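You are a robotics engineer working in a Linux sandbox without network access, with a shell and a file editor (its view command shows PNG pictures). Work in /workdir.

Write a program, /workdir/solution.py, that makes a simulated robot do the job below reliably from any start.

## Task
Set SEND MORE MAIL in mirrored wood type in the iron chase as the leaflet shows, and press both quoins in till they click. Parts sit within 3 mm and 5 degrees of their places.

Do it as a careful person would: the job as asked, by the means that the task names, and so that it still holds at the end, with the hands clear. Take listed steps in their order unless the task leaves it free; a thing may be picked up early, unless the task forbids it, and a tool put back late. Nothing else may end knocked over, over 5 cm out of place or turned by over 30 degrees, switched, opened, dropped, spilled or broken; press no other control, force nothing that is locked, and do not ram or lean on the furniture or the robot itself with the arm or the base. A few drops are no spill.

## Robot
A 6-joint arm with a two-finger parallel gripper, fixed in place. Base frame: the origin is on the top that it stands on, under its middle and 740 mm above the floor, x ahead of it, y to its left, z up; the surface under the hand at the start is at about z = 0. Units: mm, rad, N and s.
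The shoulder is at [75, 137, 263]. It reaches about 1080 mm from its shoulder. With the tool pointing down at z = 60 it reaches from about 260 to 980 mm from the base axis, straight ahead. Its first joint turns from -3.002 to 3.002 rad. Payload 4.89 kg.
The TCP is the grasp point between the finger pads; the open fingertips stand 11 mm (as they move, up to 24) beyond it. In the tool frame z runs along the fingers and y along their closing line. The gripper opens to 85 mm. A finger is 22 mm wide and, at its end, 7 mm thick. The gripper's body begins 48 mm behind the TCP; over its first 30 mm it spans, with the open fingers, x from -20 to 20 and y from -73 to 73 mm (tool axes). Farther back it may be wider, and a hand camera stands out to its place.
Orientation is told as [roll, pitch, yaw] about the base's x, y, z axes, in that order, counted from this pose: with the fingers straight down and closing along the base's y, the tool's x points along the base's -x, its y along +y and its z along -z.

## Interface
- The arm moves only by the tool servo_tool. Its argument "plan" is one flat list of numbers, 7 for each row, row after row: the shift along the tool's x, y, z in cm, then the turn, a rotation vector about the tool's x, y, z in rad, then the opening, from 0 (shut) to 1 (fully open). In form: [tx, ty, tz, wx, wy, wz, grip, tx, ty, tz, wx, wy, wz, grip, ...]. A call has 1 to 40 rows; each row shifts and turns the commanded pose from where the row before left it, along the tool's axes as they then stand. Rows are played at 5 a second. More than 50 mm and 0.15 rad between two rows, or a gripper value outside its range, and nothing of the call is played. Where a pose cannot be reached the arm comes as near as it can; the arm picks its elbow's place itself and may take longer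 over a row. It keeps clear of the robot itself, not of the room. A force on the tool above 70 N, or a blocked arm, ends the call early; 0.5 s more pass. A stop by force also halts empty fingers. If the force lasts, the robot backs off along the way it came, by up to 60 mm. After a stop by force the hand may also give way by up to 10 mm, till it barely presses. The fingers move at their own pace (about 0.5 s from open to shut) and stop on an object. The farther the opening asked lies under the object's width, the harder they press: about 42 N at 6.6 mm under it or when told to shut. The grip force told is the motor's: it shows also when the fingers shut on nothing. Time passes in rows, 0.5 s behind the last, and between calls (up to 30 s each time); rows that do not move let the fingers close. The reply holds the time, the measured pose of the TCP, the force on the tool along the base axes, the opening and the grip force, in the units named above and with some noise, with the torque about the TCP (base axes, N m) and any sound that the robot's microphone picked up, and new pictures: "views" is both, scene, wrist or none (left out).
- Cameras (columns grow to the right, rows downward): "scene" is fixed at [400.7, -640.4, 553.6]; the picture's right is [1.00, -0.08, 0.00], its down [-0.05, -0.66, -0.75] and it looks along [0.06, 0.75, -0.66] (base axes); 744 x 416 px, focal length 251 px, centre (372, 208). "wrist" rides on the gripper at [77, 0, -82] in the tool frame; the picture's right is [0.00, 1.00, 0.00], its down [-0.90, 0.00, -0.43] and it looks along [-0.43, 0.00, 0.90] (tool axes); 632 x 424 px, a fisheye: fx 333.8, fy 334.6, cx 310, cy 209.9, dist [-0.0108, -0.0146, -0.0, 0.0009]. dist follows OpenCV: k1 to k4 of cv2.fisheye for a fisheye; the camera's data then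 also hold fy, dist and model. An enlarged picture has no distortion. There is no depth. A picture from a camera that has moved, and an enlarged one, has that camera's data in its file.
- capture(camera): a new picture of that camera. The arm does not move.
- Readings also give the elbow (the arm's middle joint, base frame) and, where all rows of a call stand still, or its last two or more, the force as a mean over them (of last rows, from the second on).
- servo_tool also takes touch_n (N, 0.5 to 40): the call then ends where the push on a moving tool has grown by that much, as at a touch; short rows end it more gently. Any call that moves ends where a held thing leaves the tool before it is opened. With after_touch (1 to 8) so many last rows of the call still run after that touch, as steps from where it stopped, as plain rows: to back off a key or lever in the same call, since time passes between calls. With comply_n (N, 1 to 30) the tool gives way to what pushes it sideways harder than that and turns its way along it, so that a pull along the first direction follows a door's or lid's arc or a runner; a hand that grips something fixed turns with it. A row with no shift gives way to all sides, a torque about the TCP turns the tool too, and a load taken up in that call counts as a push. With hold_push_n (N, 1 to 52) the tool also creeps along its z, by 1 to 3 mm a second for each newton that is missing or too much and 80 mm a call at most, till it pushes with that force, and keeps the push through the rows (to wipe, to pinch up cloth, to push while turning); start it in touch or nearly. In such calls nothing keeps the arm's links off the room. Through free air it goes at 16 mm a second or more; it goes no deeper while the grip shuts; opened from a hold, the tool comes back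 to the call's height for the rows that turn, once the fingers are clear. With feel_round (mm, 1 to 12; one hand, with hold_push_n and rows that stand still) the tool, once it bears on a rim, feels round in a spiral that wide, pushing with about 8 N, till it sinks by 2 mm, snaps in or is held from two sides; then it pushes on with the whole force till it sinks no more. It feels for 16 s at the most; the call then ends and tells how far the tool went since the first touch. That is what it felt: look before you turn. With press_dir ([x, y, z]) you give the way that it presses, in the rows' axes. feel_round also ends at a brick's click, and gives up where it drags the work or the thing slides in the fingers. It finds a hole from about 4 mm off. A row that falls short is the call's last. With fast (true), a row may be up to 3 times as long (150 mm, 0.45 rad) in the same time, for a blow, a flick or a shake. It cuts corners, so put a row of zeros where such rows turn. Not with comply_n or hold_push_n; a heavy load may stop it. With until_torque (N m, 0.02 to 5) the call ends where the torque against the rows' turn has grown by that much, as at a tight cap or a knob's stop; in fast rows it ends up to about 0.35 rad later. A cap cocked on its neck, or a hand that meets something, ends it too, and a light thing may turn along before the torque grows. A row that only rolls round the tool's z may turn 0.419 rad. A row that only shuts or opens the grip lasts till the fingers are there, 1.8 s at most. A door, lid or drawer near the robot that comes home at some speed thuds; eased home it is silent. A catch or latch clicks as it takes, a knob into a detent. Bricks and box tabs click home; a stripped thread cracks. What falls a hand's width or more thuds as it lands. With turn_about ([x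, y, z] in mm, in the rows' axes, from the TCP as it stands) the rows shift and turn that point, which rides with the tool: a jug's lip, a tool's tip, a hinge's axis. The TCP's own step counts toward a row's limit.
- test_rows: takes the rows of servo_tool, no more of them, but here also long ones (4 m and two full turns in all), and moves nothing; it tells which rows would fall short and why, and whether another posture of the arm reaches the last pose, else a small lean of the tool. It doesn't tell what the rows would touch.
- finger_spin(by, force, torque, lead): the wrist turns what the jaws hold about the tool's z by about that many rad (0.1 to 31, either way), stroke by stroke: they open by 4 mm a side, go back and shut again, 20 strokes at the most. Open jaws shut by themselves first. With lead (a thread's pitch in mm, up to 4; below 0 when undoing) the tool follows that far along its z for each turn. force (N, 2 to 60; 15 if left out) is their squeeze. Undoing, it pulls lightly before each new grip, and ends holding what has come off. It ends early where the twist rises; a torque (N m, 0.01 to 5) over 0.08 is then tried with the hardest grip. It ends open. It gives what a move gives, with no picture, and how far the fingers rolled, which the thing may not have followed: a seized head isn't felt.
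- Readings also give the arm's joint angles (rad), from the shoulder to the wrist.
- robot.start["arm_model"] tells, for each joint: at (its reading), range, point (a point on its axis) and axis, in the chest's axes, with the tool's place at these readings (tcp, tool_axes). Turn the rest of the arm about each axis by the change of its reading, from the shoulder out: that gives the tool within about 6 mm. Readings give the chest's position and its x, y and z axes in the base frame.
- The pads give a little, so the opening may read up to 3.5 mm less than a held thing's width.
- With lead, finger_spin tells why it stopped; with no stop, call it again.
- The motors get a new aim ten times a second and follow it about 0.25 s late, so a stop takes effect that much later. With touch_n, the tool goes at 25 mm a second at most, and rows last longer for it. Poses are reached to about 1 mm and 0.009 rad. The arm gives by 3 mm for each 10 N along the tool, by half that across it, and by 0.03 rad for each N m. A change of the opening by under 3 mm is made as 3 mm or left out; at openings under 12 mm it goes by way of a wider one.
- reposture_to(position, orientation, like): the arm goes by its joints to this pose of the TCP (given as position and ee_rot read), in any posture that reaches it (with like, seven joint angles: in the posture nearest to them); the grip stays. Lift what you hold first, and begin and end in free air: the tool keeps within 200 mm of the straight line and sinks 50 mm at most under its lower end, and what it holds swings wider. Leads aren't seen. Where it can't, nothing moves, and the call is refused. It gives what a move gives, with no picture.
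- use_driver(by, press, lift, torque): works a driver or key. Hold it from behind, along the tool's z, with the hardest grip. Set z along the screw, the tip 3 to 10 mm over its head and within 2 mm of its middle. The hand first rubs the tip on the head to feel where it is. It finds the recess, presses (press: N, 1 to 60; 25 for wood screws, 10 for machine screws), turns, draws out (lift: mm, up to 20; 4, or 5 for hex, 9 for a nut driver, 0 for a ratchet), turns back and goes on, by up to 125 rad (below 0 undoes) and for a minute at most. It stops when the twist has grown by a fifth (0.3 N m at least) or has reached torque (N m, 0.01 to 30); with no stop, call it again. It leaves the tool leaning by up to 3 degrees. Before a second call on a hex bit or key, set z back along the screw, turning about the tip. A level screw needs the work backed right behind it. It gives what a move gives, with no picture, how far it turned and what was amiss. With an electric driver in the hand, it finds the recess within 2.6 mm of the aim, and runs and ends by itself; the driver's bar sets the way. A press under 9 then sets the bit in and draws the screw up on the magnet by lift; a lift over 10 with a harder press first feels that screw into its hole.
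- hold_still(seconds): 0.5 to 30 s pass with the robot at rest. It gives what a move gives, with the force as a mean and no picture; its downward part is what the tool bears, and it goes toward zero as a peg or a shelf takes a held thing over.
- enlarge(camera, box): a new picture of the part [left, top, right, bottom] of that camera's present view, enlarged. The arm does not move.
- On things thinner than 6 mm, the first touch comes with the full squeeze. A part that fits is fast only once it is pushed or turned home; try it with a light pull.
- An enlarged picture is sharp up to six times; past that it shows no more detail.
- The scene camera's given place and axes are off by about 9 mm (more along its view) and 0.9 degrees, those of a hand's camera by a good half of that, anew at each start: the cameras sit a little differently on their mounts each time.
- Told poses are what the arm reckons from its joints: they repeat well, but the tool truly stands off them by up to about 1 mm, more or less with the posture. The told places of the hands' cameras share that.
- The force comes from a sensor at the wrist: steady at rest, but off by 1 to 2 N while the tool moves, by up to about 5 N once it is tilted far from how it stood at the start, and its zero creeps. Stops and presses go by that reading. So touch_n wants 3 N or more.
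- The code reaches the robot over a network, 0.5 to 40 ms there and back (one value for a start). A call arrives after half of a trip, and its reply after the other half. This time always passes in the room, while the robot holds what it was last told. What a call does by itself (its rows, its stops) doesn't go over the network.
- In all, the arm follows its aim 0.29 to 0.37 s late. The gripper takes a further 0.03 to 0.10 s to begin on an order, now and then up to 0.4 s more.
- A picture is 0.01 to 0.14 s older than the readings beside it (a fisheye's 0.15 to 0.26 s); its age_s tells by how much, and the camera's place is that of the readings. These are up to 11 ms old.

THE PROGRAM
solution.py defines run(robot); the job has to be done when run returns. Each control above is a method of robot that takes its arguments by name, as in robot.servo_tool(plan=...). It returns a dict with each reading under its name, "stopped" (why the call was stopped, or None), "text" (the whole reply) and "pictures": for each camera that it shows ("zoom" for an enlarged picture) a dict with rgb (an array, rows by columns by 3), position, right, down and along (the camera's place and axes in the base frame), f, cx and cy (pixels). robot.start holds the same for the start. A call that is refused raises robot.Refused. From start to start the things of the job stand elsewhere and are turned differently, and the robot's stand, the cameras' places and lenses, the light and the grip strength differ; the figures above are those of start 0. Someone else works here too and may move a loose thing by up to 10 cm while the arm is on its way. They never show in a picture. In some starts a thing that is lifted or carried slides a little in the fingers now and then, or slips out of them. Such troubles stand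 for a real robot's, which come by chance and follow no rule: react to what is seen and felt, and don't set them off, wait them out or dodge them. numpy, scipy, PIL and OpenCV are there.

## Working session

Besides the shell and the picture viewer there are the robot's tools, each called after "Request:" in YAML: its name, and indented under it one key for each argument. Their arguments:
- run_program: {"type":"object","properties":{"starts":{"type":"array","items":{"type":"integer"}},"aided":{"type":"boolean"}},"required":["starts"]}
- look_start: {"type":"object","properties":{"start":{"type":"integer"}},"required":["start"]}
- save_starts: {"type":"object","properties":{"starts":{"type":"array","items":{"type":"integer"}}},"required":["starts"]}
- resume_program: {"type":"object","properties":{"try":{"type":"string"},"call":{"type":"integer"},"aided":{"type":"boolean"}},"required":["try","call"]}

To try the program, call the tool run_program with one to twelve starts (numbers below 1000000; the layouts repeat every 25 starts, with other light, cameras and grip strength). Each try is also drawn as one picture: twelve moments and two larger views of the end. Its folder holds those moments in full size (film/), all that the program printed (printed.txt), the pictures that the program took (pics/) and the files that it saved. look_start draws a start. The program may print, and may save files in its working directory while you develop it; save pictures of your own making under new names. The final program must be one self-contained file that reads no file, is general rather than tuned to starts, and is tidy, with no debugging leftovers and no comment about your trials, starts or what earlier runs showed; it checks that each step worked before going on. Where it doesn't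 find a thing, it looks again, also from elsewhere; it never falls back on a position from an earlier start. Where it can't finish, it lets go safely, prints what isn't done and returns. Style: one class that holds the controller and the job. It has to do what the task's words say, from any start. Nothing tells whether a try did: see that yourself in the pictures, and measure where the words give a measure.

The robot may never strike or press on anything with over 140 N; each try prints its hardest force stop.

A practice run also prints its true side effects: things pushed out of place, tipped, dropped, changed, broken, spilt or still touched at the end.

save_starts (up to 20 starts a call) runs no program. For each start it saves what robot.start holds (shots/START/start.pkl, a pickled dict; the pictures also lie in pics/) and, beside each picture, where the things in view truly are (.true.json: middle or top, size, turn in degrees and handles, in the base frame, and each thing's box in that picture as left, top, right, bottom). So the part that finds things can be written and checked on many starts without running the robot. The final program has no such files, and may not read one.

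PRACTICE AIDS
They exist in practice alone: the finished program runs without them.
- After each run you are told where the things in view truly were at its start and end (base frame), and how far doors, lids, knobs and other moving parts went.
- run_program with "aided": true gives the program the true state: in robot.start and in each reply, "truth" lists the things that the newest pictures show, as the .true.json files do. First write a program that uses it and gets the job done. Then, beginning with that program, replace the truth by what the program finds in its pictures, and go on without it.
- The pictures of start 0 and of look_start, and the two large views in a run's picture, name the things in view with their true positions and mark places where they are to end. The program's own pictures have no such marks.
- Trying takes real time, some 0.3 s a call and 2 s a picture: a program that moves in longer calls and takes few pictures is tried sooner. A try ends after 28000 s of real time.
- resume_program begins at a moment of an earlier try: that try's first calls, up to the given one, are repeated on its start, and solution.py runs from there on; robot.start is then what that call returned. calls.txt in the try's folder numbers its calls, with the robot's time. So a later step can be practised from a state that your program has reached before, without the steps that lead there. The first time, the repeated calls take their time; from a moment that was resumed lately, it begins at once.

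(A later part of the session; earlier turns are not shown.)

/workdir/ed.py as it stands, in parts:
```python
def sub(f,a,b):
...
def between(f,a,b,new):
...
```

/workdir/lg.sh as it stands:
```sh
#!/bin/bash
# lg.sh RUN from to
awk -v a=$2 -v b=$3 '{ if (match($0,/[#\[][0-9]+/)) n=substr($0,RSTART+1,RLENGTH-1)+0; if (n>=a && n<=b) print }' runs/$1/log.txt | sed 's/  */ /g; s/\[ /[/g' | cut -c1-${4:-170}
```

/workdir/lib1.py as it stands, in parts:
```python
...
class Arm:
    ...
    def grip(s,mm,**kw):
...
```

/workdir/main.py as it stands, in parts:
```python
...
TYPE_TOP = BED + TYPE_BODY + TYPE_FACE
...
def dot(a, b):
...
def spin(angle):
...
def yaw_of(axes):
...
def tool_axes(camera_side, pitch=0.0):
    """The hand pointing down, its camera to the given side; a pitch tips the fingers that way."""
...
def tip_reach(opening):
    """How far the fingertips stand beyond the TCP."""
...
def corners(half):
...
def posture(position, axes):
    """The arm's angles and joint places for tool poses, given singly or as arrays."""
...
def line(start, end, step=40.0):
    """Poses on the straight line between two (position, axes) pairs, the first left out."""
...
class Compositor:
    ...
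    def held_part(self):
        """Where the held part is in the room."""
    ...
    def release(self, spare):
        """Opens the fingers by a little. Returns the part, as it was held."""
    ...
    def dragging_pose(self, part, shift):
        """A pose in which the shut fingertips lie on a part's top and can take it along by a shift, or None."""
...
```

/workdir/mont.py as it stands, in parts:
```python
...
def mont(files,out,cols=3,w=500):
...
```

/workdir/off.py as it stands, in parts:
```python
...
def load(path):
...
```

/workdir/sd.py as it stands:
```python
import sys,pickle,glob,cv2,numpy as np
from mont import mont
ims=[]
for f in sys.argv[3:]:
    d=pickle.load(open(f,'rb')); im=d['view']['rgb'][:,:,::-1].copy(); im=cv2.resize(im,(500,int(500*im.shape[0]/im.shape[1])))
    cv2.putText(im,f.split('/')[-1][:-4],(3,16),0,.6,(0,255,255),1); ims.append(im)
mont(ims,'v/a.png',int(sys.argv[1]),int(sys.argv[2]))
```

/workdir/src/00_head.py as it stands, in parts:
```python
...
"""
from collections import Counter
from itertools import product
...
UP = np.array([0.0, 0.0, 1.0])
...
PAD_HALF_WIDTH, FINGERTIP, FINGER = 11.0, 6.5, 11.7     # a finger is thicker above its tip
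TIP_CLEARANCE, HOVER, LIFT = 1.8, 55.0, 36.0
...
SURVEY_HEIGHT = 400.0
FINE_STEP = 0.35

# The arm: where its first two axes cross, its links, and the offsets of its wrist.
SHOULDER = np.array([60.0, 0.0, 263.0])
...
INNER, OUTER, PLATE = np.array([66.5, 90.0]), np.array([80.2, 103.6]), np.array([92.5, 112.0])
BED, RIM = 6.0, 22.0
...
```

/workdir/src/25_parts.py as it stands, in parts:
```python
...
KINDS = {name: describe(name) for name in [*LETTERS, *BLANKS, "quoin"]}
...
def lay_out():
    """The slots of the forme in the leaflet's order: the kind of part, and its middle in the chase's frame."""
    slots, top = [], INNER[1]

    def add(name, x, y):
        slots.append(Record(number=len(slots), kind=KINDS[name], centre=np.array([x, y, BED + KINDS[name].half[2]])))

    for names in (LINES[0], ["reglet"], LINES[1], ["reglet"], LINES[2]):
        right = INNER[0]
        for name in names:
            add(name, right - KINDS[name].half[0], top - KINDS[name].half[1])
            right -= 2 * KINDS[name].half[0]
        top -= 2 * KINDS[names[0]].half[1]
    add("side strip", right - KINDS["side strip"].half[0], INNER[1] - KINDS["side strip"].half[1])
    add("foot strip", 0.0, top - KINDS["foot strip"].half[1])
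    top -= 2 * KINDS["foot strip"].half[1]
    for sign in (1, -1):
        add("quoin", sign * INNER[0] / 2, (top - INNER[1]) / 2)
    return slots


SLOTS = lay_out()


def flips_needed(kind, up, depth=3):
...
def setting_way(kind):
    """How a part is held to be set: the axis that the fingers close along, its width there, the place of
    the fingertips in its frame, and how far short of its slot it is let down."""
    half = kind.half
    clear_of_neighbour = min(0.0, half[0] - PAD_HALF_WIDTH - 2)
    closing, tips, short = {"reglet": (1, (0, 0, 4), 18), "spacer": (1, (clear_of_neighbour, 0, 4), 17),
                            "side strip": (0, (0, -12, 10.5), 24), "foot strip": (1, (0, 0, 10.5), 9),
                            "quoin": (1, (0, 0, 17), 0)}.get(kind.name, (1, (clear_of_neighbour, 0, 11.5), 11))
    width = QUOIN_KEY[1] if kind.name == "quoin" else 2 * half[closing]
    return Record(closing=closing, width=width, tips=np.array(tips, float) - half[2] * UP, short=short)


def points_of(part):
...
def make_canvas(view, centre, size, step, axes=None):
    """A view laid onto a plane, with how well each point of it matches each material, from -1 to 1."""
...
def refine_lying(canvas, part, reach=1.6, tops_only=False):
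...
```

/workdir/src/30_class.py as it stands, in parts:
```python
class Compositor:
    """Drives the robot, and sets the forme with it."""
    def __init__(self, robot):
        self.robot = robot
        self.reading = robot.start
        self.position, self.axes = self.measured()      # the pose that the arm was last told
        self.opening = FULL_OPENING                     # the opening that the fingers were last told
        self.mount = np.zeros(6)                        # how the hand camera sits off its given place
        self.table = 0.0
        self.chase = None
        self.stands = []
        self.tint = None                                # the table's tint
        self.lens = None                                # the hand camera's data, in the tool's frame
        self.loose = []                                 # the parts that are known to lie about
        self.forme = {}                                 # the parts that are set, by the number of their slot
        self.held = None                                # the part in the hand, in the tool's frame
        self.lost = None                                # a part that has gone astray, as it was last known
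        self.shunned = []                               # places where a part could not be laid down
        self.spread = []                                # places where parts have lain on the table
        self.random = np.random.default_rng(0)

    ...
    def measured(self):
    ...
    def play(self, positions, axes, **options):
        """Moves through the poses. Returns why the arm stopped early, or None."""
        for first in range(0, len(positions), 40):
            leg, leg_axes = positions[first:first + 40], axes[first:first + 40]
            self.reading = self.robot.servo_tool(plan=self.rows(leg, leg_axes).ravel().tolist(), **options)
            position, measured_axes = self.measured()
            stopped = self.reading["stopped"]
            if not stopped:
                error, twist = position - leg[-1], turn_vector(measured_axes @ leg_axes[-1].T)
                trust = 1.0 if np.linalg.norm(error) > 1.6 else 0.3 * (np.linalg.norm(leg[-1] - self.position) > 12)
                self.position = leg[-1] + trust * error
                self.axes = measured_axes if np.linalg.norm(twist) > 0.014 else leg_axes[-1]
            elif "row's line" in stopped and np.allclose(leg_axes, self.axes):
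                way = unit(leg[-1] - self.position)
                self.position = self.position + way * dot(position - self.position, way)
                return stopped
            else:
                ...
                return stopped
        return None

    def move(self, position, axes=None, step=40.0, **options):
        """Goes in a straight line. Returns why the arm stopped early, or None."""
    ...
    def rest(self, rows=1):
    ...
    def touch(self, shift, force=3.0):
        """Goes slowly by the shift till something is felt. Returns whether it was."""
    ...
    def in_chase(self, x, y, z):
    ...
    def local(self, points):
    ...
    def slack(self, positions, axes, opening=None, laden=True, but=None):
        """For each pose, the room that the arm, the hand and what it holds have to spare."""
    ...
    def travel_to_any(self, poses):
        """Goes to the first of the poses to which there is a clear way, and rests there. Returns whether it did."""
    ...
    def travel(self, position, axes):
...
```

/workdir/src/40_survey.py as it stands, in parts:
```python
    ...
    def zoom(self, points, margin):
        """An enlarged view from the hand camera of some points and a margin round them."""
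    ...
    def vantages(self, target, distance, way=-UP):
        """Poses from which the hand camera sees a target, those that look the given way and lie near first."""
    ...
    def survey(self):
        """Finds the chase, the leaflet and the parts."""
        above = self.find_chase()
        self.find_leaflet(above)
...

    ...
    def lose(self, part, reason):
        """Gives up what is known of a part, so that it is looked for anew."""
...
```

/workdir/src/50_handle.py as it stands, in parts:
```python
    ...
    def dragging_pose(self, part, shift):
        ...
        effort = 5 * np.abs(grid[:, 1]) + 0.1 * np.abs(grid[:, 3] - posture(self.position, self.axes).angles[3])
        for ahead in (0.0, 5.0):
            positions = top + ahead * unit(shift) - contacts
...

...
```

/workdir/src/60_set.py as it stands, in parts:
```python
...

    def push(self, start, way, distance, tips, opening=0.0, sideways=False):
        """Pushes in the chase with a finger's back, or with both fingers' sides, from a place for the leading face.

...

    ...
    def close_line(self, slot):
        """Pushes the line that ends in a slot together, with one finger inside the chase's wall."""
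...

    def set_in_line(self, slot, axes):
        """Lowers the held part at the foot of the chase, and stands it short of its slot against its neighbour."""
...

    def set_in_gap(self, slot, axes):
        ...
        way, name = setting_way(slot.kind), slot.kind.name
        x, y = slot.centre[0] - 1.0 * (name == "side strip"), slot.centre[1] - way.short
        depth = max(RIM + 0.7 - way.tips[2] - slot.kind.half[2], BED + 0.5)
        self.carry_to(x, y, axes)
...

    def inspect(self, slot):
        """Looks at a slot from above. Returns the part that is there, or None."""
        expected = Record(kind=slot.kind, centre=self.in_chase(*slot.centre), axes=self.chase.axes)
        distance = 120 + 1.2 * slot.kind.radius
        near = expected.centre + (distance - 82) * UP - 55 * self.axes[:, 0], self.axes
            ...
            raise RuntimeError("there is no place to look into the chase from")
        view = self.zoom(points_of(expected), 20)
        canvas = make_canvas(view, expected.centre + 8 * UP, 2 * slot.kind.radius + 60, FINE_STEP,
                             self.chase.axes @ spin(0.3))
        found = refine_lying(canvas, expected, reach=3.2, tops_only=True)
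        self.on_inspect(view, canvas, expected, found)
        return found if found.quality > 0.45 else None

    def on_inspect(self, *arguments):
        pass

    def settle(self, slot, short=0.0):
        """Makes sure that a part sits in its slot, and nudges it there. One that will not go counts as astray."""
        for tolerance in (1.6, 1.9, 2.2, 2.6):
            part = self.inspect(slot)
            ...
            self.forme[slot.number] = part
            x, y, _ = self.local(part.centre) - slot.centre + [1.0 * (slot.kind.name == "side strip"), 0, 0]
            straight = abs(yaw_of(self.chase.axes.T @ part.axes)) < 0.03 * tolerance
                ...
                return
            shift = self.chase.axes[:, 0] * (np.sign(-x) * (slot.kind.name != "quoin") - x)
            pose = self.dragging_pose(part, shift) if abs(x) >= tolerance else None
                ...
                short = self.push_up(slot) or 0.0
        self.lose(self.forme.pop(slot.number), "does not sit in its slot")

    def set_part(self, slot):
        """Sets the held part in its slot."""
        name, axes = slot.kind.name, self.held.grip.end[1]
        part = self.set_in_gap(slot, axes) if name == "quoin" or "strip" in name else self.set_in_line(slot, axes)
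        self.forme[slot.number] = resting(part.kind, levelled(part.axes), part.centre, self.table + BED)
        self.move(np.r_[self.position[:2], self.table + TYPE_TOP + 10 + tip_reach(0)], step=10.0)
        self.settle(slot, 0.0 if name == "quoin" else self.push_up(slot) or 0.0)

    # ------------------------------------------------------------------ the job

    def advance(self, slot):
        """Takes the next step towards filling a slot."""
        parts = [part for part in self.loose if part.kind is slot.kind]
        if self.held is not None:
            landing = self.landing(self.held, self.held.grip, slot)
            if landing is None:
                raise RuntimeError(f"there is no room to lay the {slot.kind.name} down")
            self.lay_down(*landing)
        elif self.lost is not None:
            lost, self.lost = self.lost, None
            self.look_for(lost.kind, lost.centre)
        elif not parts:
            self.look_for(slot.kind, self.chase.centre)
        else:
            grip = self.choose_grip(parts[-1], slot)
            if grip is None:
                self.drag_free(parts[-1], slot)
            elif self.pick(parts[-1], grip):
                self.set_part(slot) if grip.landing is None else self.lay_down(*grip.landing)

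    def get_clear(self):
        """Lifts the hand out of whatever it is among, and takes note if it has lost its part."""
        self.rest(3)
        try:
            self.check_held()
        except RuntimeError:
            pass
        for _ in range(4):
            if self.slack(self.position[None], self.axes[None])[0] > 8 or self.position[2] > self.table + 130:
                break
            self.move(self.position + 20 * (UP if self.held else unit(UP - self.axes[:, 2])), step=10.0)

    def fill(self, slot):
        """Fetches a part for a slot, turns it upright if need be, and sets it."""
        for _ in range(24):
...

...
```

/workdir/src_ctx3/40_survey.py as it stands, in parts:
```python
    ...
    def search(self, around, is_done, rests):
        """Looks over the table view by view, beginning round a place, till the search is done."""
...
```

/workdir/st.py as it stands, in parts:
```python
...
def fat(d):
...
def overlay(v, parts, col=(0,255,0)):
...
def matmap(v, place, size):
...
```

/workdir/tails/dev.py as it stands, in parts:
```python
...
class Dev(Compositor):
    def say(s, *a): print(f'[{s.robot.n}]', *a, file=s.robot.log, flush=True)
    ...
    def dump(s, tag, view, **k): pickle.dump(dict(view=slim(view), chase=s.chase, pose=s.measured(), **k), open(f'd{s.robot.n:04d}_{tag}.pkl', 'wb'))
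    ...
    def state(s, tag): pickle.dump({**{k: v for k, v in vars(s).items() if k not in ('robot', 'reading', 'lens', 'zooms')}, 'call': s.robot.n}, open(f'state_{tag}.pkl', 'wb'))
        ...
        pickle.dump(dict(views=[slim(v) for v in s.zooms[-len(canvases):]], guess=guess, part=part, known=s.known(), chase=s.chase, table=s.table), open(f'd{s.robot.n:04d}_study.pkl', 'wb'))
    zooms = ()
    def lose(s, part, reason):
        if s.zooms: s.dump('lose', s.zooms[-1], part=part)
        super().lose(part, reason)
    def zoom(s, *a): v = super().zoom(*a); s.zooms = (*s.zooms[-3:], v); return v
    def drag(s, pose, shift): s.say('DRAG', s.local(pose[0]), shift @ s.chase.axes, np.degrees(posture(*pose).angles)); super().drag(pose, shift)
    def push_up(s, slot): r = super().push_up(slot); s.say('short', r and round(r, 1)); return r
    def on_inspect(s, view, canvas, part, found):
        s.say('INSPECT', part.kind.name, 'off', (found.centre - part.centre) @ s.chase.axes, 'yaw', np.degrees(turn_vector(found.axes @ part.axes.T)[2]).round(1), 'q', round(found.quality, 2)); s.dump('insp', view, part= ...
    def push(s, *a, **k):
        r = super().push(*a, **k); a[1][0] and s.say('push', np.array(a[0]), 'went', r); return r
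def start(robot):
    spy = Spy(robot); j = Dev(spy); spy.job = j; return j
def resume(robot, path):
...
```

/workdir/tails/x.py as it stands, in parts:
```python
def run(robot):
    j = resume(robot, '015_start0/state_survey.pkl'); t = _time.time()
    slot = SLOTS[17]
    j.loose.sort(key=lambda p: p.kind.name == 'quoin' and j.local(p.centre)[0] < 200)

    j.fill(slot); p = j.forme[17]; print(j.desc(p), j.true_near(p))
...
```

```bash
cd /workdir; ./lg.sh 023_start0 99 145 210 | grep -v rows2; python3 - <<'EOF'
from off import *
j=load('runs/023_start0/state_s17.pkl'); print(j.table)
EOF
python3 sd.py 2 400 runs/023_start0/d*insp.pkl
```

```text
 #99 t144 rows4 [-389.9 91.6 64. ] F [1.1, 0.1, 0.6] op 50.0 0.0 
[99] grip quoin at [-350. 52.2 7. ] up [0. 0. 1.] yaw 45.2 q 0.00 (array([-50.4, -0. , -0. , -140.6]), 0.0, np.float64(32.0), None) 0.0s
 #101 enlarge
[101] note quoin at [-350. 51.7 7. ] up [0. 0. 1.] yaw 44.7 q 0.51
 #102 t150 rows1 [-350. 51.6 68.4] F [-0.1, 0.0, 0.6] op 32.0 0.1 
 #103 t152 rows6 T [-349.9 52. 40.4] F [0.0, -0.2, 0.9] op 32.0 0.1 
 #104 t153 rows1 [-350. 52. 40.9] F [0.1, -0.5, 0.6] op 12.0 37.2 
 #106 t156 rows3 [-349.8 51.8 77.1] F [0.2, -0.4, -1.1] op 12.0 37.4 
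 #107 t160 rows15 [34. -79. 81.8] F [-0.5, -0.9, -0.4] op 12.0 38.1 
 #108 t160 rows1 [33.8 -79. 77.2] F [-0.4, -0.6, -0.1] op 12.0 37.2 
 #109 t161 rows1 [33.9 -78.5 66.4] F [0.1, -0.2, 0.1] op 12.0 37.4 
 #110 t164 rows10 T [33.5 -80.4 49.7] F [-1.2, -0.5, -0.4] op 12.0 37.1 ['stopped in row 10: the force on the tool changed by as much as was asked; the commanded pose now lies on the r']
 #111 t165 rows1 [33.9 -80.6 50.2] F [0.2, -0.1, 0.7] op 16.0 0.0 
 #114 t169 rows6 [88.6 -80.7 77.2] F [-0.5, -0.7, 0.3] op 16.0 0.0 
 #115 enlarge
[115] INSPECT quoin off [-0.4 -0.8 0. ] yaw 0.3 q 0.74
 #116 t171 rows6 [33.1 -81.4 73.6] F [-0.1, -0.1, 0.5] op 0.0 32.8 
 #117 t172 rows1 [32.6 -81.4 57.1] F [0.2, -0.1, 0.7] op 0.0 32.2 
 #118 t174 rows5 T [32.9 -81.3 54.6] F [0.1, -0.2, 1.1] op 0.0 32.4 ['stopped in row 4: the force on the tool changed by as much as was asked; the commanded pose now lies on the ro']
 #119 t174 rows1 [33. -81.4 54.6] F [-0.4, 0.2, 3.3] op 0.0 31.8 
 #121 t176 rows1 [33. -81.4 54.6] F [-1.1, 0.3, 5.1] op 0.0 31.4 
 #123 t178 rows1 [33. -81.4 54.5] F [-1.7, 0.5, 7.2] op 0.0 31.9 
 #125 t180 rows1 [33.1 -81.4 54.5] F [-3.4, 0.8, 11.3] op 0.0 31.9 
 #127 t182 rows1 [33.1 -81.4 54.4] F [-4.2, 1.2, 13.1] op 0.0 31.7 
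 #129 t184 rows1 [33.1 -81.4 54.4] F [-5.0, 0.9, 15.3] op 0.0 31.8 
 #131 t186 rows1 [33.1 -81.5 54.4] F [-5.5, 1.6, 17.4] op 0.0 32.1 
 #133 t188 rows1 [33.1 -81.5 54.3] F [-6.7, 1.5, 19.3] op 0.0 32.0 
 #135 t190 rows1 [33.1 -81.5 54.3] F [-7.3, 1.6, 21.3] op 0.0 31.7 
 #137 t192 rows1 [33.2 -81.6 54.2] F [-8.4, 2.2, 25.0] op 0.0 31.8 
 #139 t194 rows1 [32.7 -81.5 53.2] F [-10.9, 2.1, 26.2] op 0.0 31.9 ['heard: snap']
 #141 t196 rows1 [32.7 -81.5 53.2] F [-9.5, 3.0, 27.2] op 0.0 31.7 
 #143 t198 rows1 [32.7 -81.5 53.2] F [-10.5, 2.8, 29.4] op 0.0 31.4 
 #145 t200 rows1 [32.8 -81.6 53.2] F [-11.2, 3.1, 31.3] op 0.0 31.8 
-0.3000000000000007
```

View /workdir/v/a.png

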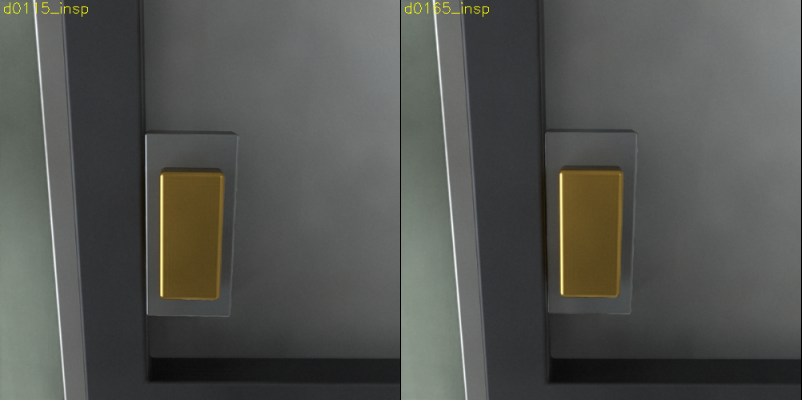

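```bash
cd /workdir; grep -h -o "heard[^']*" runs/*/log.txt | sort | uniq -c; cat > /tmp/e3.py <<'EOF'
import sys; sys.path.insert(0,'/workdir')
from ed import *
sub('30_class.py','''            position, measured_axes = self.measured()
            stopped''','''            position, measured_axes = self.measured()
            self.clicks += bool(re.search(r"heard:.*(snap|click)", self.reading["text"]))
            stopped''')
sub('30_class.py','''        self.lost = None ''','''        self.locked = set()                             # the slots whose quoins have clicked home
        self.clicks = 0                                 # how many clicks have been heard
        self.lost = None ''')
sub('00_head.py','from collections import Counter','import re\nfrom collections import Counter')
sub('60_set.py','BED + 0.5)','BED + 4)')
sub('60_set.py','''        name, axes = slot.kind.name, self.held.grip.end[1]
''','''        name, axes, clicks = slot.kind.name, self.held.grip.end[1], self.clicks
''')
sub('60_set.py','''        self.settle(slot, 0.0 if name == "quoin" else self.push_up(slot) or 0.0)
''','''        self.settle(slot, 0.0 if name == "quoin" else self.push_up(slot) or 0.0)
        if name == "quoin" and self.clicks > clicks:
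            self.locked.add(slot.number)

    def check_forme(self):
        """Looks over all that is set, and sees to any part that seems to be out of place."""
        if not self.travel_to_any(self.vantages(self.in_chase(0, 0, RIM), 270)):
            raise RuntimeError("there is no place to look at the forme from")
        view = self.zoom(self.in_chase(0, 0, RIM) + corners(np.r_[INNER, 5]) @ self.chase.axes.T, 12)
        canvas = make_canvas(view, self.in_chase(0, 0, RIM), 270, FINE_STEP, self.chase.axes @ spin(0.3))
        for slot in [SLOTS[number] for number in sorted(self.forme)]:
            found = refine_lying(canvas, self.in_slot(slot), tops_only=True)
            self.on_check(view, slot, found)
            if found.quality < 0.4 or np.abs(self.offset(found, slot)).max() > 2.4:
                self.settle(slot)

    def on_check(self, *arguments):
        pass

    def press_quoin(self, slot):
        """Presses a quoin straight down, harder and harder, till it clicks. One that does not is set anew."""
        pose = self.dragging_pose(self.forme[slot.number], np.zeros(3))
        if pose is None:
            raise RuntimeError("a quoin cannot be reached")
        self.opening = 0.0
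        self.travel(pose[0] + LIFT * UP, pose[1])
        self.move(pose[0] + 9 * UP)
        self.rest(2)
        clicks, zero, depth = self.clicks, np.array(self.reading["ft_force"]), 0.0
        self.touch(-11 * UP)
        while self.clicks == clicks and self.reading["ft_force"][2] - zero[2] < PRESS_FORCE and depth < 40:
            self.move(self.position + 0.15 * (self.reading["ft_force"] - zero) * [1, 1, 0] - 1.8 * UP)
            depth += 1.8
        self.move(self.position + (depth + LIFT) * UP, step=10.0)
        if self.clicks == clicks:
            self.lose(self.forme.pop(slot.number), "did not click")
        self.locked.add(slot.number)
''')
sub('60_set.py','''    def inspect(self, slot):
        """Looks at a slot from above. Returns the part that is there, or None."""
        expected = Record(kind=slot.kind, centre=self.in_chase(*slot.centre), axes=self.chase.axes)
''','''    def in_slot(self, slot):
        return Record(kind=slot.kind, centre=self.in_chase(*slot.centre), axes=self.chase.axes)

    def offset(self, part, slot):
        """How far a part is off its slot, along and across the lines."""
        return (self.local(part.centre) - slot.centre)[:2]

    def inspect(self, slot):
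        """Looks at a slot from above. Returns the part that is there, or None."""
        expected = self.in_slot(slot)
''')
sub('60_set.py','''x, y, _ = self.local(part.centre) - slot.centre + [1.0 * (slot.kind.name == "side strip"), 0, 0]''','''x, y = self.offset(part, slot)''')
sub('60_set.py','''slot.centre[0] - 1.0 * (name == "side strip"), slot''','''slot.centre[0], slot''')
sub('25_parts.py','''add("side strip", right - KINDS["side strip"].half[0], ''','''add("side strip", (right - INNER[0]) / 2, ''')
sub('00_head.py','FINE_STEP = 0.35\n','FINE_STEP = 0.35\nPRESS_FORCE = 54.0\n')
between('60_set.py','''    def fill(self, slot):''',None,'''    def persist(self, step, *arguments, times=3):
        """Does a step, and begins it anew after a mishap."""
        for attempt in range(1, times + 1):
            try:
                return step(*arguments)
            except RuntimeError as trouble:
                self.on_trouble(trouble)
                self.get_clear()
                if attempt == times:
                    raise

    def on_trouble(self, trouble):
        pass

    def fill(self, slot):
        """Fetches a part for a slot, turns it upright if need be, and sets it."""
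        for _ in range(8):
            if slot.number in self.forme:
                return
            self.advance(slot)
        if slot.number not in self.forme:
            raise RuntimeError(f"the {slot.kind.name} could not be set")

    def compose(self):
        """Sets what is not yet set in the leaflet's order, checks it, and presses the quoins home."""
        for slot in SLOTS:
            if slot.number not in self.forme:
                self.persist(self.fill, slot, times=8)
                if slot.number in LINE_ENDS:
                    self.close_line(slot)
                    self.check_forme()
        self.check_forme()
        for slot in SLOTS:
            if slot.kind.name == "quoin" and slot.number not in self.locked:
                self.press_quoin(slot)
        self.check_forme()

    def let_go(self):
        """Lowers a part that is still held onto whatever lies under it, and leaves it there."""
        if self.held is not None:
            self.move(self.position - (points_of(self.held_part())[:, 2].min() - self.table + 2) * UP,
                      step=4.0, touch_n=3.0)
            self.release(10)
            self.move(self.position - HOVER * self.axes[:, 2], step=15.0)

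    def withdraw(self):
        """Lifts the hand clear of everything."""
        self.get_clear()
        self.travel_to_any([(np.r_[self.position[:2], max(self.position[2], height)], self.axes)
                            for height in (250, 180, 120)])

    def work(self):
        """Does the job, or as much of it as it can."""
        for steps in ((self.survey, self.compose), (self.let_go,), (self.put_stands_back,), (self.withdraw,)):
            try:
                for step in steps:
                    self.persist(step)
            except (RuntimeError, self.robot.Refused) as trouble:
                print(f"Not done: {trouble}.")
        unset = [slot.kind.name for slot in SLOTS if slot.number not in self.forme]
        if unset or len(self.locked) < 2:
            print(f"Not set: {', '.join(unset) or 'nothing'}. Quoins pressed home: {len(self.locked)} of 2.")
        else:
            print("The forme is set, and both quoins have clicked home.")
''')
sub('25_parts.py','SLOTS = lay_out()\n','SLOTS = lay_out()\nLINE_ENDS = (3, 8, 14)\n')
sub('40_survey.py','''        """Finds the chase, the leaflet and the parts."""
''','''        """Finds the chase, the leaflet and the parts."""
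''')
open('/workdir/src/99_tail.py','w').write('''

def run(robot):
    Compositor(robot).work()
''')
f='/workdir/tails/dev.py'
sub(f,"    zooms = ()\n","""    zooms = ()
    def on_check(s, view, slot, found):
        s.say('check', slot.number, slot.kind.name, s.offset(found, slot), round(found.quality, 2))
        if slot.number == 0: s.dump('check', view, part=found)
    def report(s):
        s.reading = {**s.reading}; tr = s.robot.r.capture(camera='scene').get('truth') or []
        out = []
        for t in tr:
            c = s.local(np.array(t['centre'])); k = min(SLOTS, key=lambda q: np.linalg.norm(q.centre - c)); yaw = (t['yaw'] - np.degrees(yaw_of(s.chase.axes)) + 180) % 360 - 180
            out.append(f"{t['name'].replace('letter ', '').replace(' block', '')[:4]}>{k.kind.name[:4]} {(c - k.centre)[0]:.1f},{(c - k.centre)[1]:.1f},{yaw:.0f}" + (f" tilt{t['tilt']}" if t['tilt'] else ''))
        if out: print(' | '.join(out))
""")
EOF
python3 /tmp/e3.py; cat > tails/full.py <<'EOF'
def run(robot):
    j = start(robot)
    try: j.work()
    finally: j.state('end'); j.report()
EOF
./build.sh tails/full.py; python3 -c "import solution"; ls runs/023_start0
```

```text
      1 heard: snap
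calls.txt
d0115_insp.pkl
d0165_insp.pkl
film
film.png
log.txt
pics
printed.txt
solution.py
state_s17.pkl
```

Request:
run_program:
  starts: [3]
  aided: true

```text
start 3: the program ran to its end; ended at 1306 s after 815 calls; force stops 0; side effects: none; picture: runs/024_start3/film.png
truly, at the start (base frame, mm): side furniture strip middle [879.0, 20.0, 8.0], turned -43.0 degrees; letter s block middle [300.0, -261.0, 12.0], turned -9.0 degrees; letter e block middle [457.0, -469.0, 12.0], turned 103.0 degrees; letter n block middle [482.0, -152.0, 12.0], turned 73.0 degrees; letter d block middle [681.0, -491.0, 12.0], turned -111.0 degrees; thin reglet strip middle [965.0, -43.0, 4.0], turned -29.0 degrees; letter m block middle [637.0, -418.0, 12.0], turned 156.0 degrees; letter o block middle [466.0, -316.0, 12.0], turned 3.0 degrees; letter r block middle [789.0, -319.0, 12.0], turned -151.0 degrees; letter e block middle [567.0, -205.0, 12.0], turned 171.0 degrees; thin reglet strip middle [1078.0, 66.0, 4.0], turned -15.0 degrees; letter m block middle [412.0, -268.0, 12.0], turned -138.0 degrees; letter a block middle [578.0, -320.0, 12.0], turned -132.0 degrees; letter i block middle [638.0, -230.0, 12.0], turned -168.0 degrees; letter l block middle [559.0, -133.0, 12.0], turned 151.0 degrees; blank spacer middle [800.0, 291.0, 8.0], turned 53.0 degrees
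truly, at the end (base frame, mm): 
318 the E was not gripped properly
361 the reglet does not sit in its slot
478 something is in the way of the reglet
499 something is in the way of the reglet
520 something is in the way of the reglet
541 something is in the way of the reglet
562 something is in the way of the reglet
583 something is in the way of the reglet
604 something is in the way of the reglet
625 something is in the way of the reglet
628 something is in the way of the reglet
647 something is in the way of the reglet
668 something is in the way of the reglet
689 something is in the way of the reglet
710 something is in the way of the reglet
731 something is in the way of the reglet
752 something is in the way of the reglet
773 something is in the way of the reglet
794 something is in the way of the reglet
797 something is in the way of the reglet
Not done: something is in the way of the reglet.
Not set: reglet, reglet, M, A, I, L, spacer, side strip, foot strip, quoin, quoin. Quoins pressed home: 0 of 2.
```

```bash
cd /workdir; ./lg.sh 024_start3 0 500 130 | grep -v -E "^ ?#" | grep -v -E "note|grip |FILL" | head -70
```

```text
[42] STAND True [-17.7 147.9 0.3] -> [-19.7 146. 0.3] -0.5 room 39.0
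[44] STAND True [-1.2 558.9 0.3] -> [0.8 558.9 0.3] 179.9 room -18.0
[53] STAND True [34.9 558.8 0.3] -> [33.9 558.8 0.3] -179.9 room 12.0
[111] short 0.1
[113] INSPECT S off [0.5 -0. 0. ] yaw 0.2 q 0.81
[135] short 0.6
[137] INSPECT E off [-0.8 -0.8 0. ] yaw 0.0 q 0.8
[159] short 0.2
[161] INSPECT N off [0. -0.3 0. ] yaw 0.4 q 0.78
[182] short 0.3
[184] INSPECT D off [-0.8 -0.8 0. ] yaw 0.2 q 0.83
[187] push [-58.5 69. ] went None
[189] check 0 S [-0.3 -0.2] 0.77
[189] check 1 E [-0.4 -0. ] 0.77
[189] check 2 N [-0. -0.8] 0.78
[189] check 3 D [-0.5 -0.8] 0.78
[238] short 0.4
[240] INSPECT reglet off [1.5 -0.8 0. ] yaw -0.2 q 0.67
[262] short 0.1
[264] INSPECT M off [-0.8 -0.4 0. ] yaw 0.0 q 0.8
[286] short 0.4
[288] INSPECT O off [-0.4 -0.6 0. ] yaw 1.3 q 0.88
[309] short 0.1
[311] INSPECT R off [0.4 -0.2 0. ] yaw 0.2 q 0.79
[318] TROUBLE the E was not gripped properly
[329] STUDY E at [-486.1 -127.5 10. ] up [0. 0. 1.] yaw 60.7 q 0.72 -> E at [-485.9 -127.7 10. ] up [-0. 0. 1.] yaw 59.9 q 0.71 Fa
[350] short -0.2
[352] INSPECT E off [0.6 0. 0. ] yaw 0.0 q 0.81
[357] push [-58.5 18.5] went 11.265033630280074
[359] check 0 S [0. -0.1] 0.76
[359] check 1 E [0. 0.1] 0.78
[359] check 2 N [-0. 0.6] 0.77
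[359] check 3 D [-0.1 -0.2] 0.78
[359] check 4 reglet [0.7 0. ] -0.25
[361] INSPECT reglet off [-0.8 -0.8 0. ] yaw 0.0 q 0.24
[361] TROUBLE the reglet does not sit in its slot
[478] TROUBLE something is in the way of the reglet
[499] TROUBLE something is in the way of the reglet
```

View /workdir/runs/024_start3/film.png

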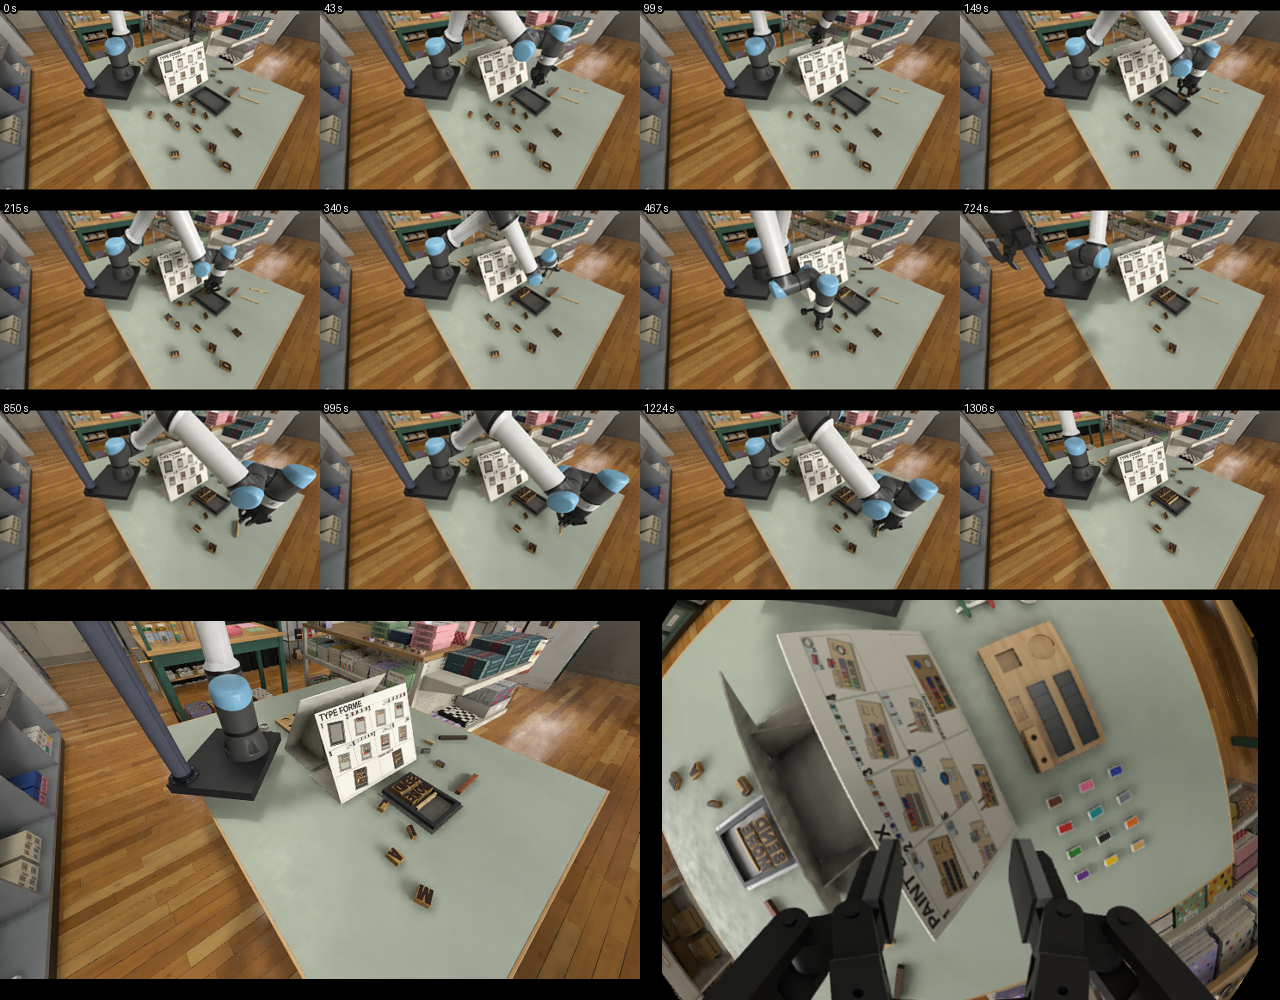

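```bash
cd /workdir; ./lg.sh 024_start3 311 319 200; ./lg.sh 024_start3 185 188 260;  ./lg.sh 024_start3 353 358 ; python3 - <<'EOF'
from st import *
ims=[]
for f in ['d0359_check','d0361_insp','d0318_lose']:
    import glob
    g=glob.glob(f'runs/024_start3/{f[:4]}*{f[5:]}.pkl')[-1]; d=pickle.load(open(g,'rb')); v=fat(d['view']); p=d['part']
    ims+=[overlay(v,[] if 'check' in f else [p]), matmap(v, d['chase'].centre+20*UP if 'check' in f else p.centre, 200)]
mont(ims,'v/a.png',4,390)
EOF
```

```text
 #311 enlarge
[311] INSPECT R off [0.4 -0.2 0. ] yaw 0.2 q 0.79
[311] FILL 8 E
[311] grip E at [-440.9 -109.7 10. ] up [0. 0. 1.] yaw 59.0 q 0.70 (array([-62.6, 0. , 0. , 13.3]), 0.0, np.float64(56.0), None) 0.0s
 #312 t539 rows15 [-442.3 -107.6 89.4] F [-0.2, 0.3, -0.4] op 56.4 0.0 
 #313 enlarge
[313] note E at [-438.8 -110. 10. ] up [0. 0. 1.] yaw 59.0 q 0.78
 #314 t540 rows1 [-439.2 -110.8 60.4] F [-0.1, 0.0, -0.4] op 56.4 0.1 
 #315 t542 rows6 T [-439.2 -111.2 33.7] F [-0.3, 0.0, 0.0] op 56.4 0.0 
 #316 t543 rows1 [-439.2 -111.2 33.6] F [-0.3, 0.1, -0.3] op 33.2 0.1 
 #317 t544 rows2 [-439.2 -111.2 33.6] F [-0.5, 0.1, -0.1] op 33.2 0.1 
 #318 t545 rows1 [-439.2 -111.2 33.6] F [-0.3, -0.2, 0.0] op 56.4 0.0 
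[318] TROUBLE the E was not gripped properly
 #319 t546 rows3 [-439.2 -111.2 33.6] F [-0.3, -0.1, 0.0] op 56.4 0.0 
[319] FILL 8 E
 #185 t306 rows17 [-87. 69.8 59. ] F [-0.5, 0.0, 0.1] op 44.0 0.2 
 #186 t308 rows5 T [-86.3 69.2 45.2] F [-0.5, -0.1, 0.7] op 44.0 0.3 ['stopped in row 5: the force on the tool changed by as much as was asked; the commanded pose now lies on the ro']
 #187 t309 rows1 [-87. 68.9 58.8] F [-0.3, 0.5, -0.2] op 44.0 0.0 
[187] push [-58.5 69. ] went None
 #188 t312 rows12 [21.3 -51.1 193.2] F [-0.3, -0.2, 0.5] op 44.0 0.1 
 #353 t612 rows17 [-86.4 18.4 59.4] F [-0.2, 0.3, 0.1] op 44.0 0.1 
 #354 t614 rows5 T [-86.3 18.3 39.5] F [-0.6, -0.5, -0.4] op 44.0 0.1 
 #355 t616 rows10 T [-75.7 18.6 39.5] F [-2.2, -1.8, -0.1] op 44.4 0.1 ['stopped in row 10: the force on the tool changed by as much as was asked; the commanded pose now 
 #356 t617 rows1 [-78.4 18.6 39.8] F [-1.8, -2.2, -0.3] op 44.0 0.1 
 #357 t618 rows1 [-78.1 18.4 58.7] F [-0.5, 0.4, -0.5] op 44.0 0.0 
[357] push [-58.5 18.5] went 11.265033630280074
 #358 t621 rows12 [21.4 -51. 193.3] F [-0.6, -0.5, 0.5] op 44.0 0.1 
```

View /workdir/v/a.png

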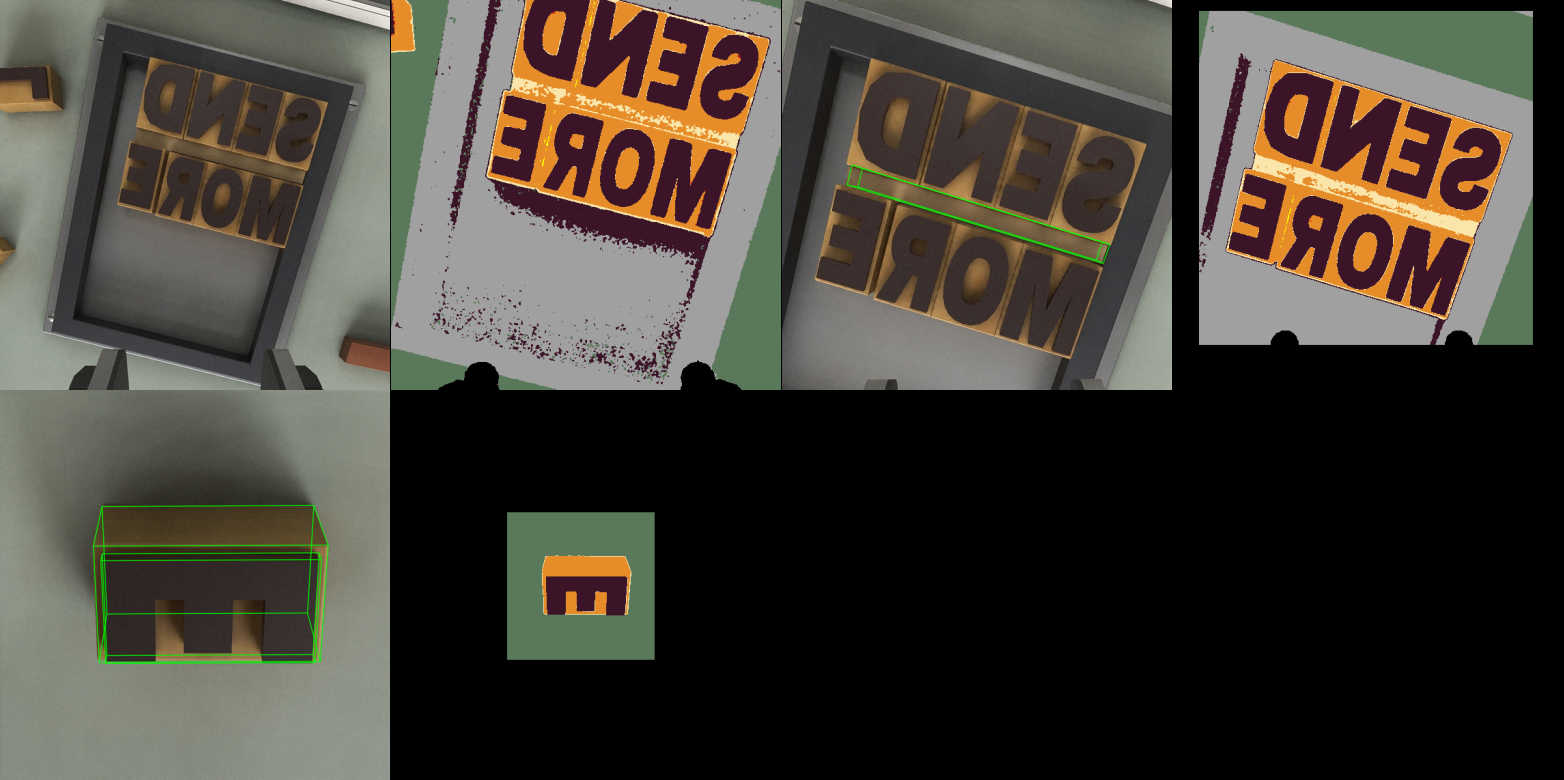

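```bash
cd /workdir; cat > /tmp/e4.py <<'EOF'
import sys; sys.path.insert(0,'/workdir')
from ed import *
between('60_set.py','    def push(self,','    def set_in_line(','''    def push(self, x, start, end, tips, openings=(0.0,), sideways=False):
        """Pushes towards the chase's head with a finger's back, or with both fingers' sides.

        Returns where the leading face met resistance, or None.
        """
        along, choices = self.chase.axes[:, 1], []
        for opening, sign in product(openings, (1, -1)):
            lead = PAD_HALF_WIDTH if sideways else opening / 2 + FINGERTIP
            position = self.in_chase(x, start - lead, tips + tip_reach(opening))
            axes = tool_axes(sign * self.chase.axes[:, int(sideways)])
            places = position + np.array([0 * UP, (TYPE_TOP + 8 - tips) * UP, 30 * UP + (end - start) * along])
            room = self.slack(places, np.tile(axes, (3, 1, 1)), opening).clip(max=[0, 4, 4]).sum()
            roll = abs(posture(position, axes).angles[3] - posture(self.position, self.axes).angles[3])
            choices.append((room - 0.3 * roll - 0.01 * opening, opening, places, axes))
        _, self.opening, (position, above, _), axes = max(choices, key=lambda choice: choice[0])
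        self.travel(above, axes)
        met = None
        if not self.move(position, step=4.0, touch_n=4.0):
            if self.move(self.position + (end - start) * along, step=2.0, touch_n=4.0):
                met = start + dot(self.measured()[0] - position, along)
            self.move(self.position - 3 * along)
        self.move(np.r_[self.position[:2], above[2]])
        return met

    def push_up(self, slot):
        """Pushes a part towards the head of the chase. Returns how far short of its slot it was felt to stop."""
        kind = slot.kind
        x, y, _ = self.local(self.forme[slot.number].centre)
        bump = (FINGER - FINGERTIP) * bool(kind.face)       # type stands high enough to meet the finger's thick part
        start = max(y - kind.half[1] - bump - 3.5, FINGERTIP + 2 - INNER[1])
        home = slot.centre[1] - kind.half[1] - bump
        if kind.name == "reglet":
            met = self.push(x, start, home + 6, BED + 2, (60.0,), sideways=True)
        else:
            x = np.clip(x, PAD_HALF_WIDTH + 2.5 - INNER[0], INNER[0] - PAD_HALF_WIDTH - 2.5)
            met = self.push(x, start, home + 6, RIM - 4.7, (36.0, 55.0, 75.0) if kind.name == "foot strip" else (0.0,))
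        return 0.0 if met is None else home - met

    def nudge(self, slot, distance):
        """Slides a part in the chase along its line."""
        shift = distance * self.chase.axes[:, 0]
        pose = self.dragging_pose(self.forme[slot.number], shift)
        if pose is not None:
            self.drag(pose, shift)

''')
between('60_set.py','''            shift = self.chase.axes[:, 0] * (np.sign''','''        self.lose(self.forme.pop(slot.number), "does not sit''','''            if abs(x) >= tolerance:
                self.nudge(slot, -x - np.sign(x) * (slot.kind.name != "quoin"))
            if slot.kind.name != "quoin":
                short = self.push_up(slot)
''')
sub('60_set.py','else self.push_up(slot) or 0.0)','else self.push_up(slot))')
sub('60_set.py','self.close_line(slot)','self.nudge(slot, 3.5)')
sub('50_handle.py','for ahead in (0.0, 5.0):','for ahead in (0.0, -5.0, 5.0):')
sub('25_parts.py','"side strip": (0, (0, -12, 10.5), 24)','"side strip": (0, (0, -27, 10.5), 10)')
between('60_set.py','''        view = self.zoom(points_of(expected), 20)''','''    def on_inspect(''','''        view = self.zoom(points_of(expected), 20)
        canvas = self.forme_canvas(view, expected.centre + 8 * UP, 2 * slot.kind.radius + 60)
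        found = refine_lying(canvas, expected, reach=3.2, tops_only=True)
        self.on_inspect(view, canvas, expected, found)
        return found if found.quality > (0.45 if slot.kind.face else 0.2) else None

    def forme_canvas(self, view, centre, size):
        """A canvas of the forme, in which pale wood that lies low takes on the colour of the type round it."""
        canvas = make_canvas(view, centre, size, FINE_STEP, self.chase.axes @ spin(0.3))
        canvas.matches["pale"] = np.maximum(canvas.matches["pale"], canvas.matches["wood"].clip(max=0.6))
        return canvas

''')
sub('60_set.py','''make_canvas(view, self.in_chase(0, 0, RIM), 270, FINE_STEP, self.chase.axes @ spin(0.3))''','''self.forme_canvas(view, self.in_chase(0, 0, RIM), 270)''')
sub('60_set.py','found.quality < 0.4 or','found.quality < (0.45 if slot.kind.face else 0.2) or')
f='/workdir/tails/dev.py'
between(f,"    def push(s,","def start(","")
sub(f,"s.reading = {**s.reading}; tr = s.robot.r.capture(camera='scene').get('truth') or []","tr = vars(s.robot).get('checked') or []")
sub(f,"        if slot.number == 0: s.dump(","        s.robot.checked = vars(s.robot).get('truth')\n        if slot.number == 0: s.dump(")
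EOF
python3 /tmp/e4.py; cat > tails/r.py <<'EOF'
def run(robot):
    j = resume(robot, 'STATE')
    j.survey = lambda: None
    try: j.work()
    finally: j.state('end'); j.report()
EOF
cat > rs.sh <<'EOF'
#!/bin/bash
# rs.sh RUN tag : build a resuming solution; prints the call to resume at
sed "s#STATE#$1/state_$2.pkl#" tails/r.py > /tmp/r.py; ./build.sh /tmp/r.py
python3 -c "
import pickle,main; print('call', pickle.load(open('runs/$1/state_$2.pkl','rb'))['call'])"
EOF
chmod +x rs.sh; ./build.sh tails/full.py; python3 -c "import solution"
```

```text
(no output)
```

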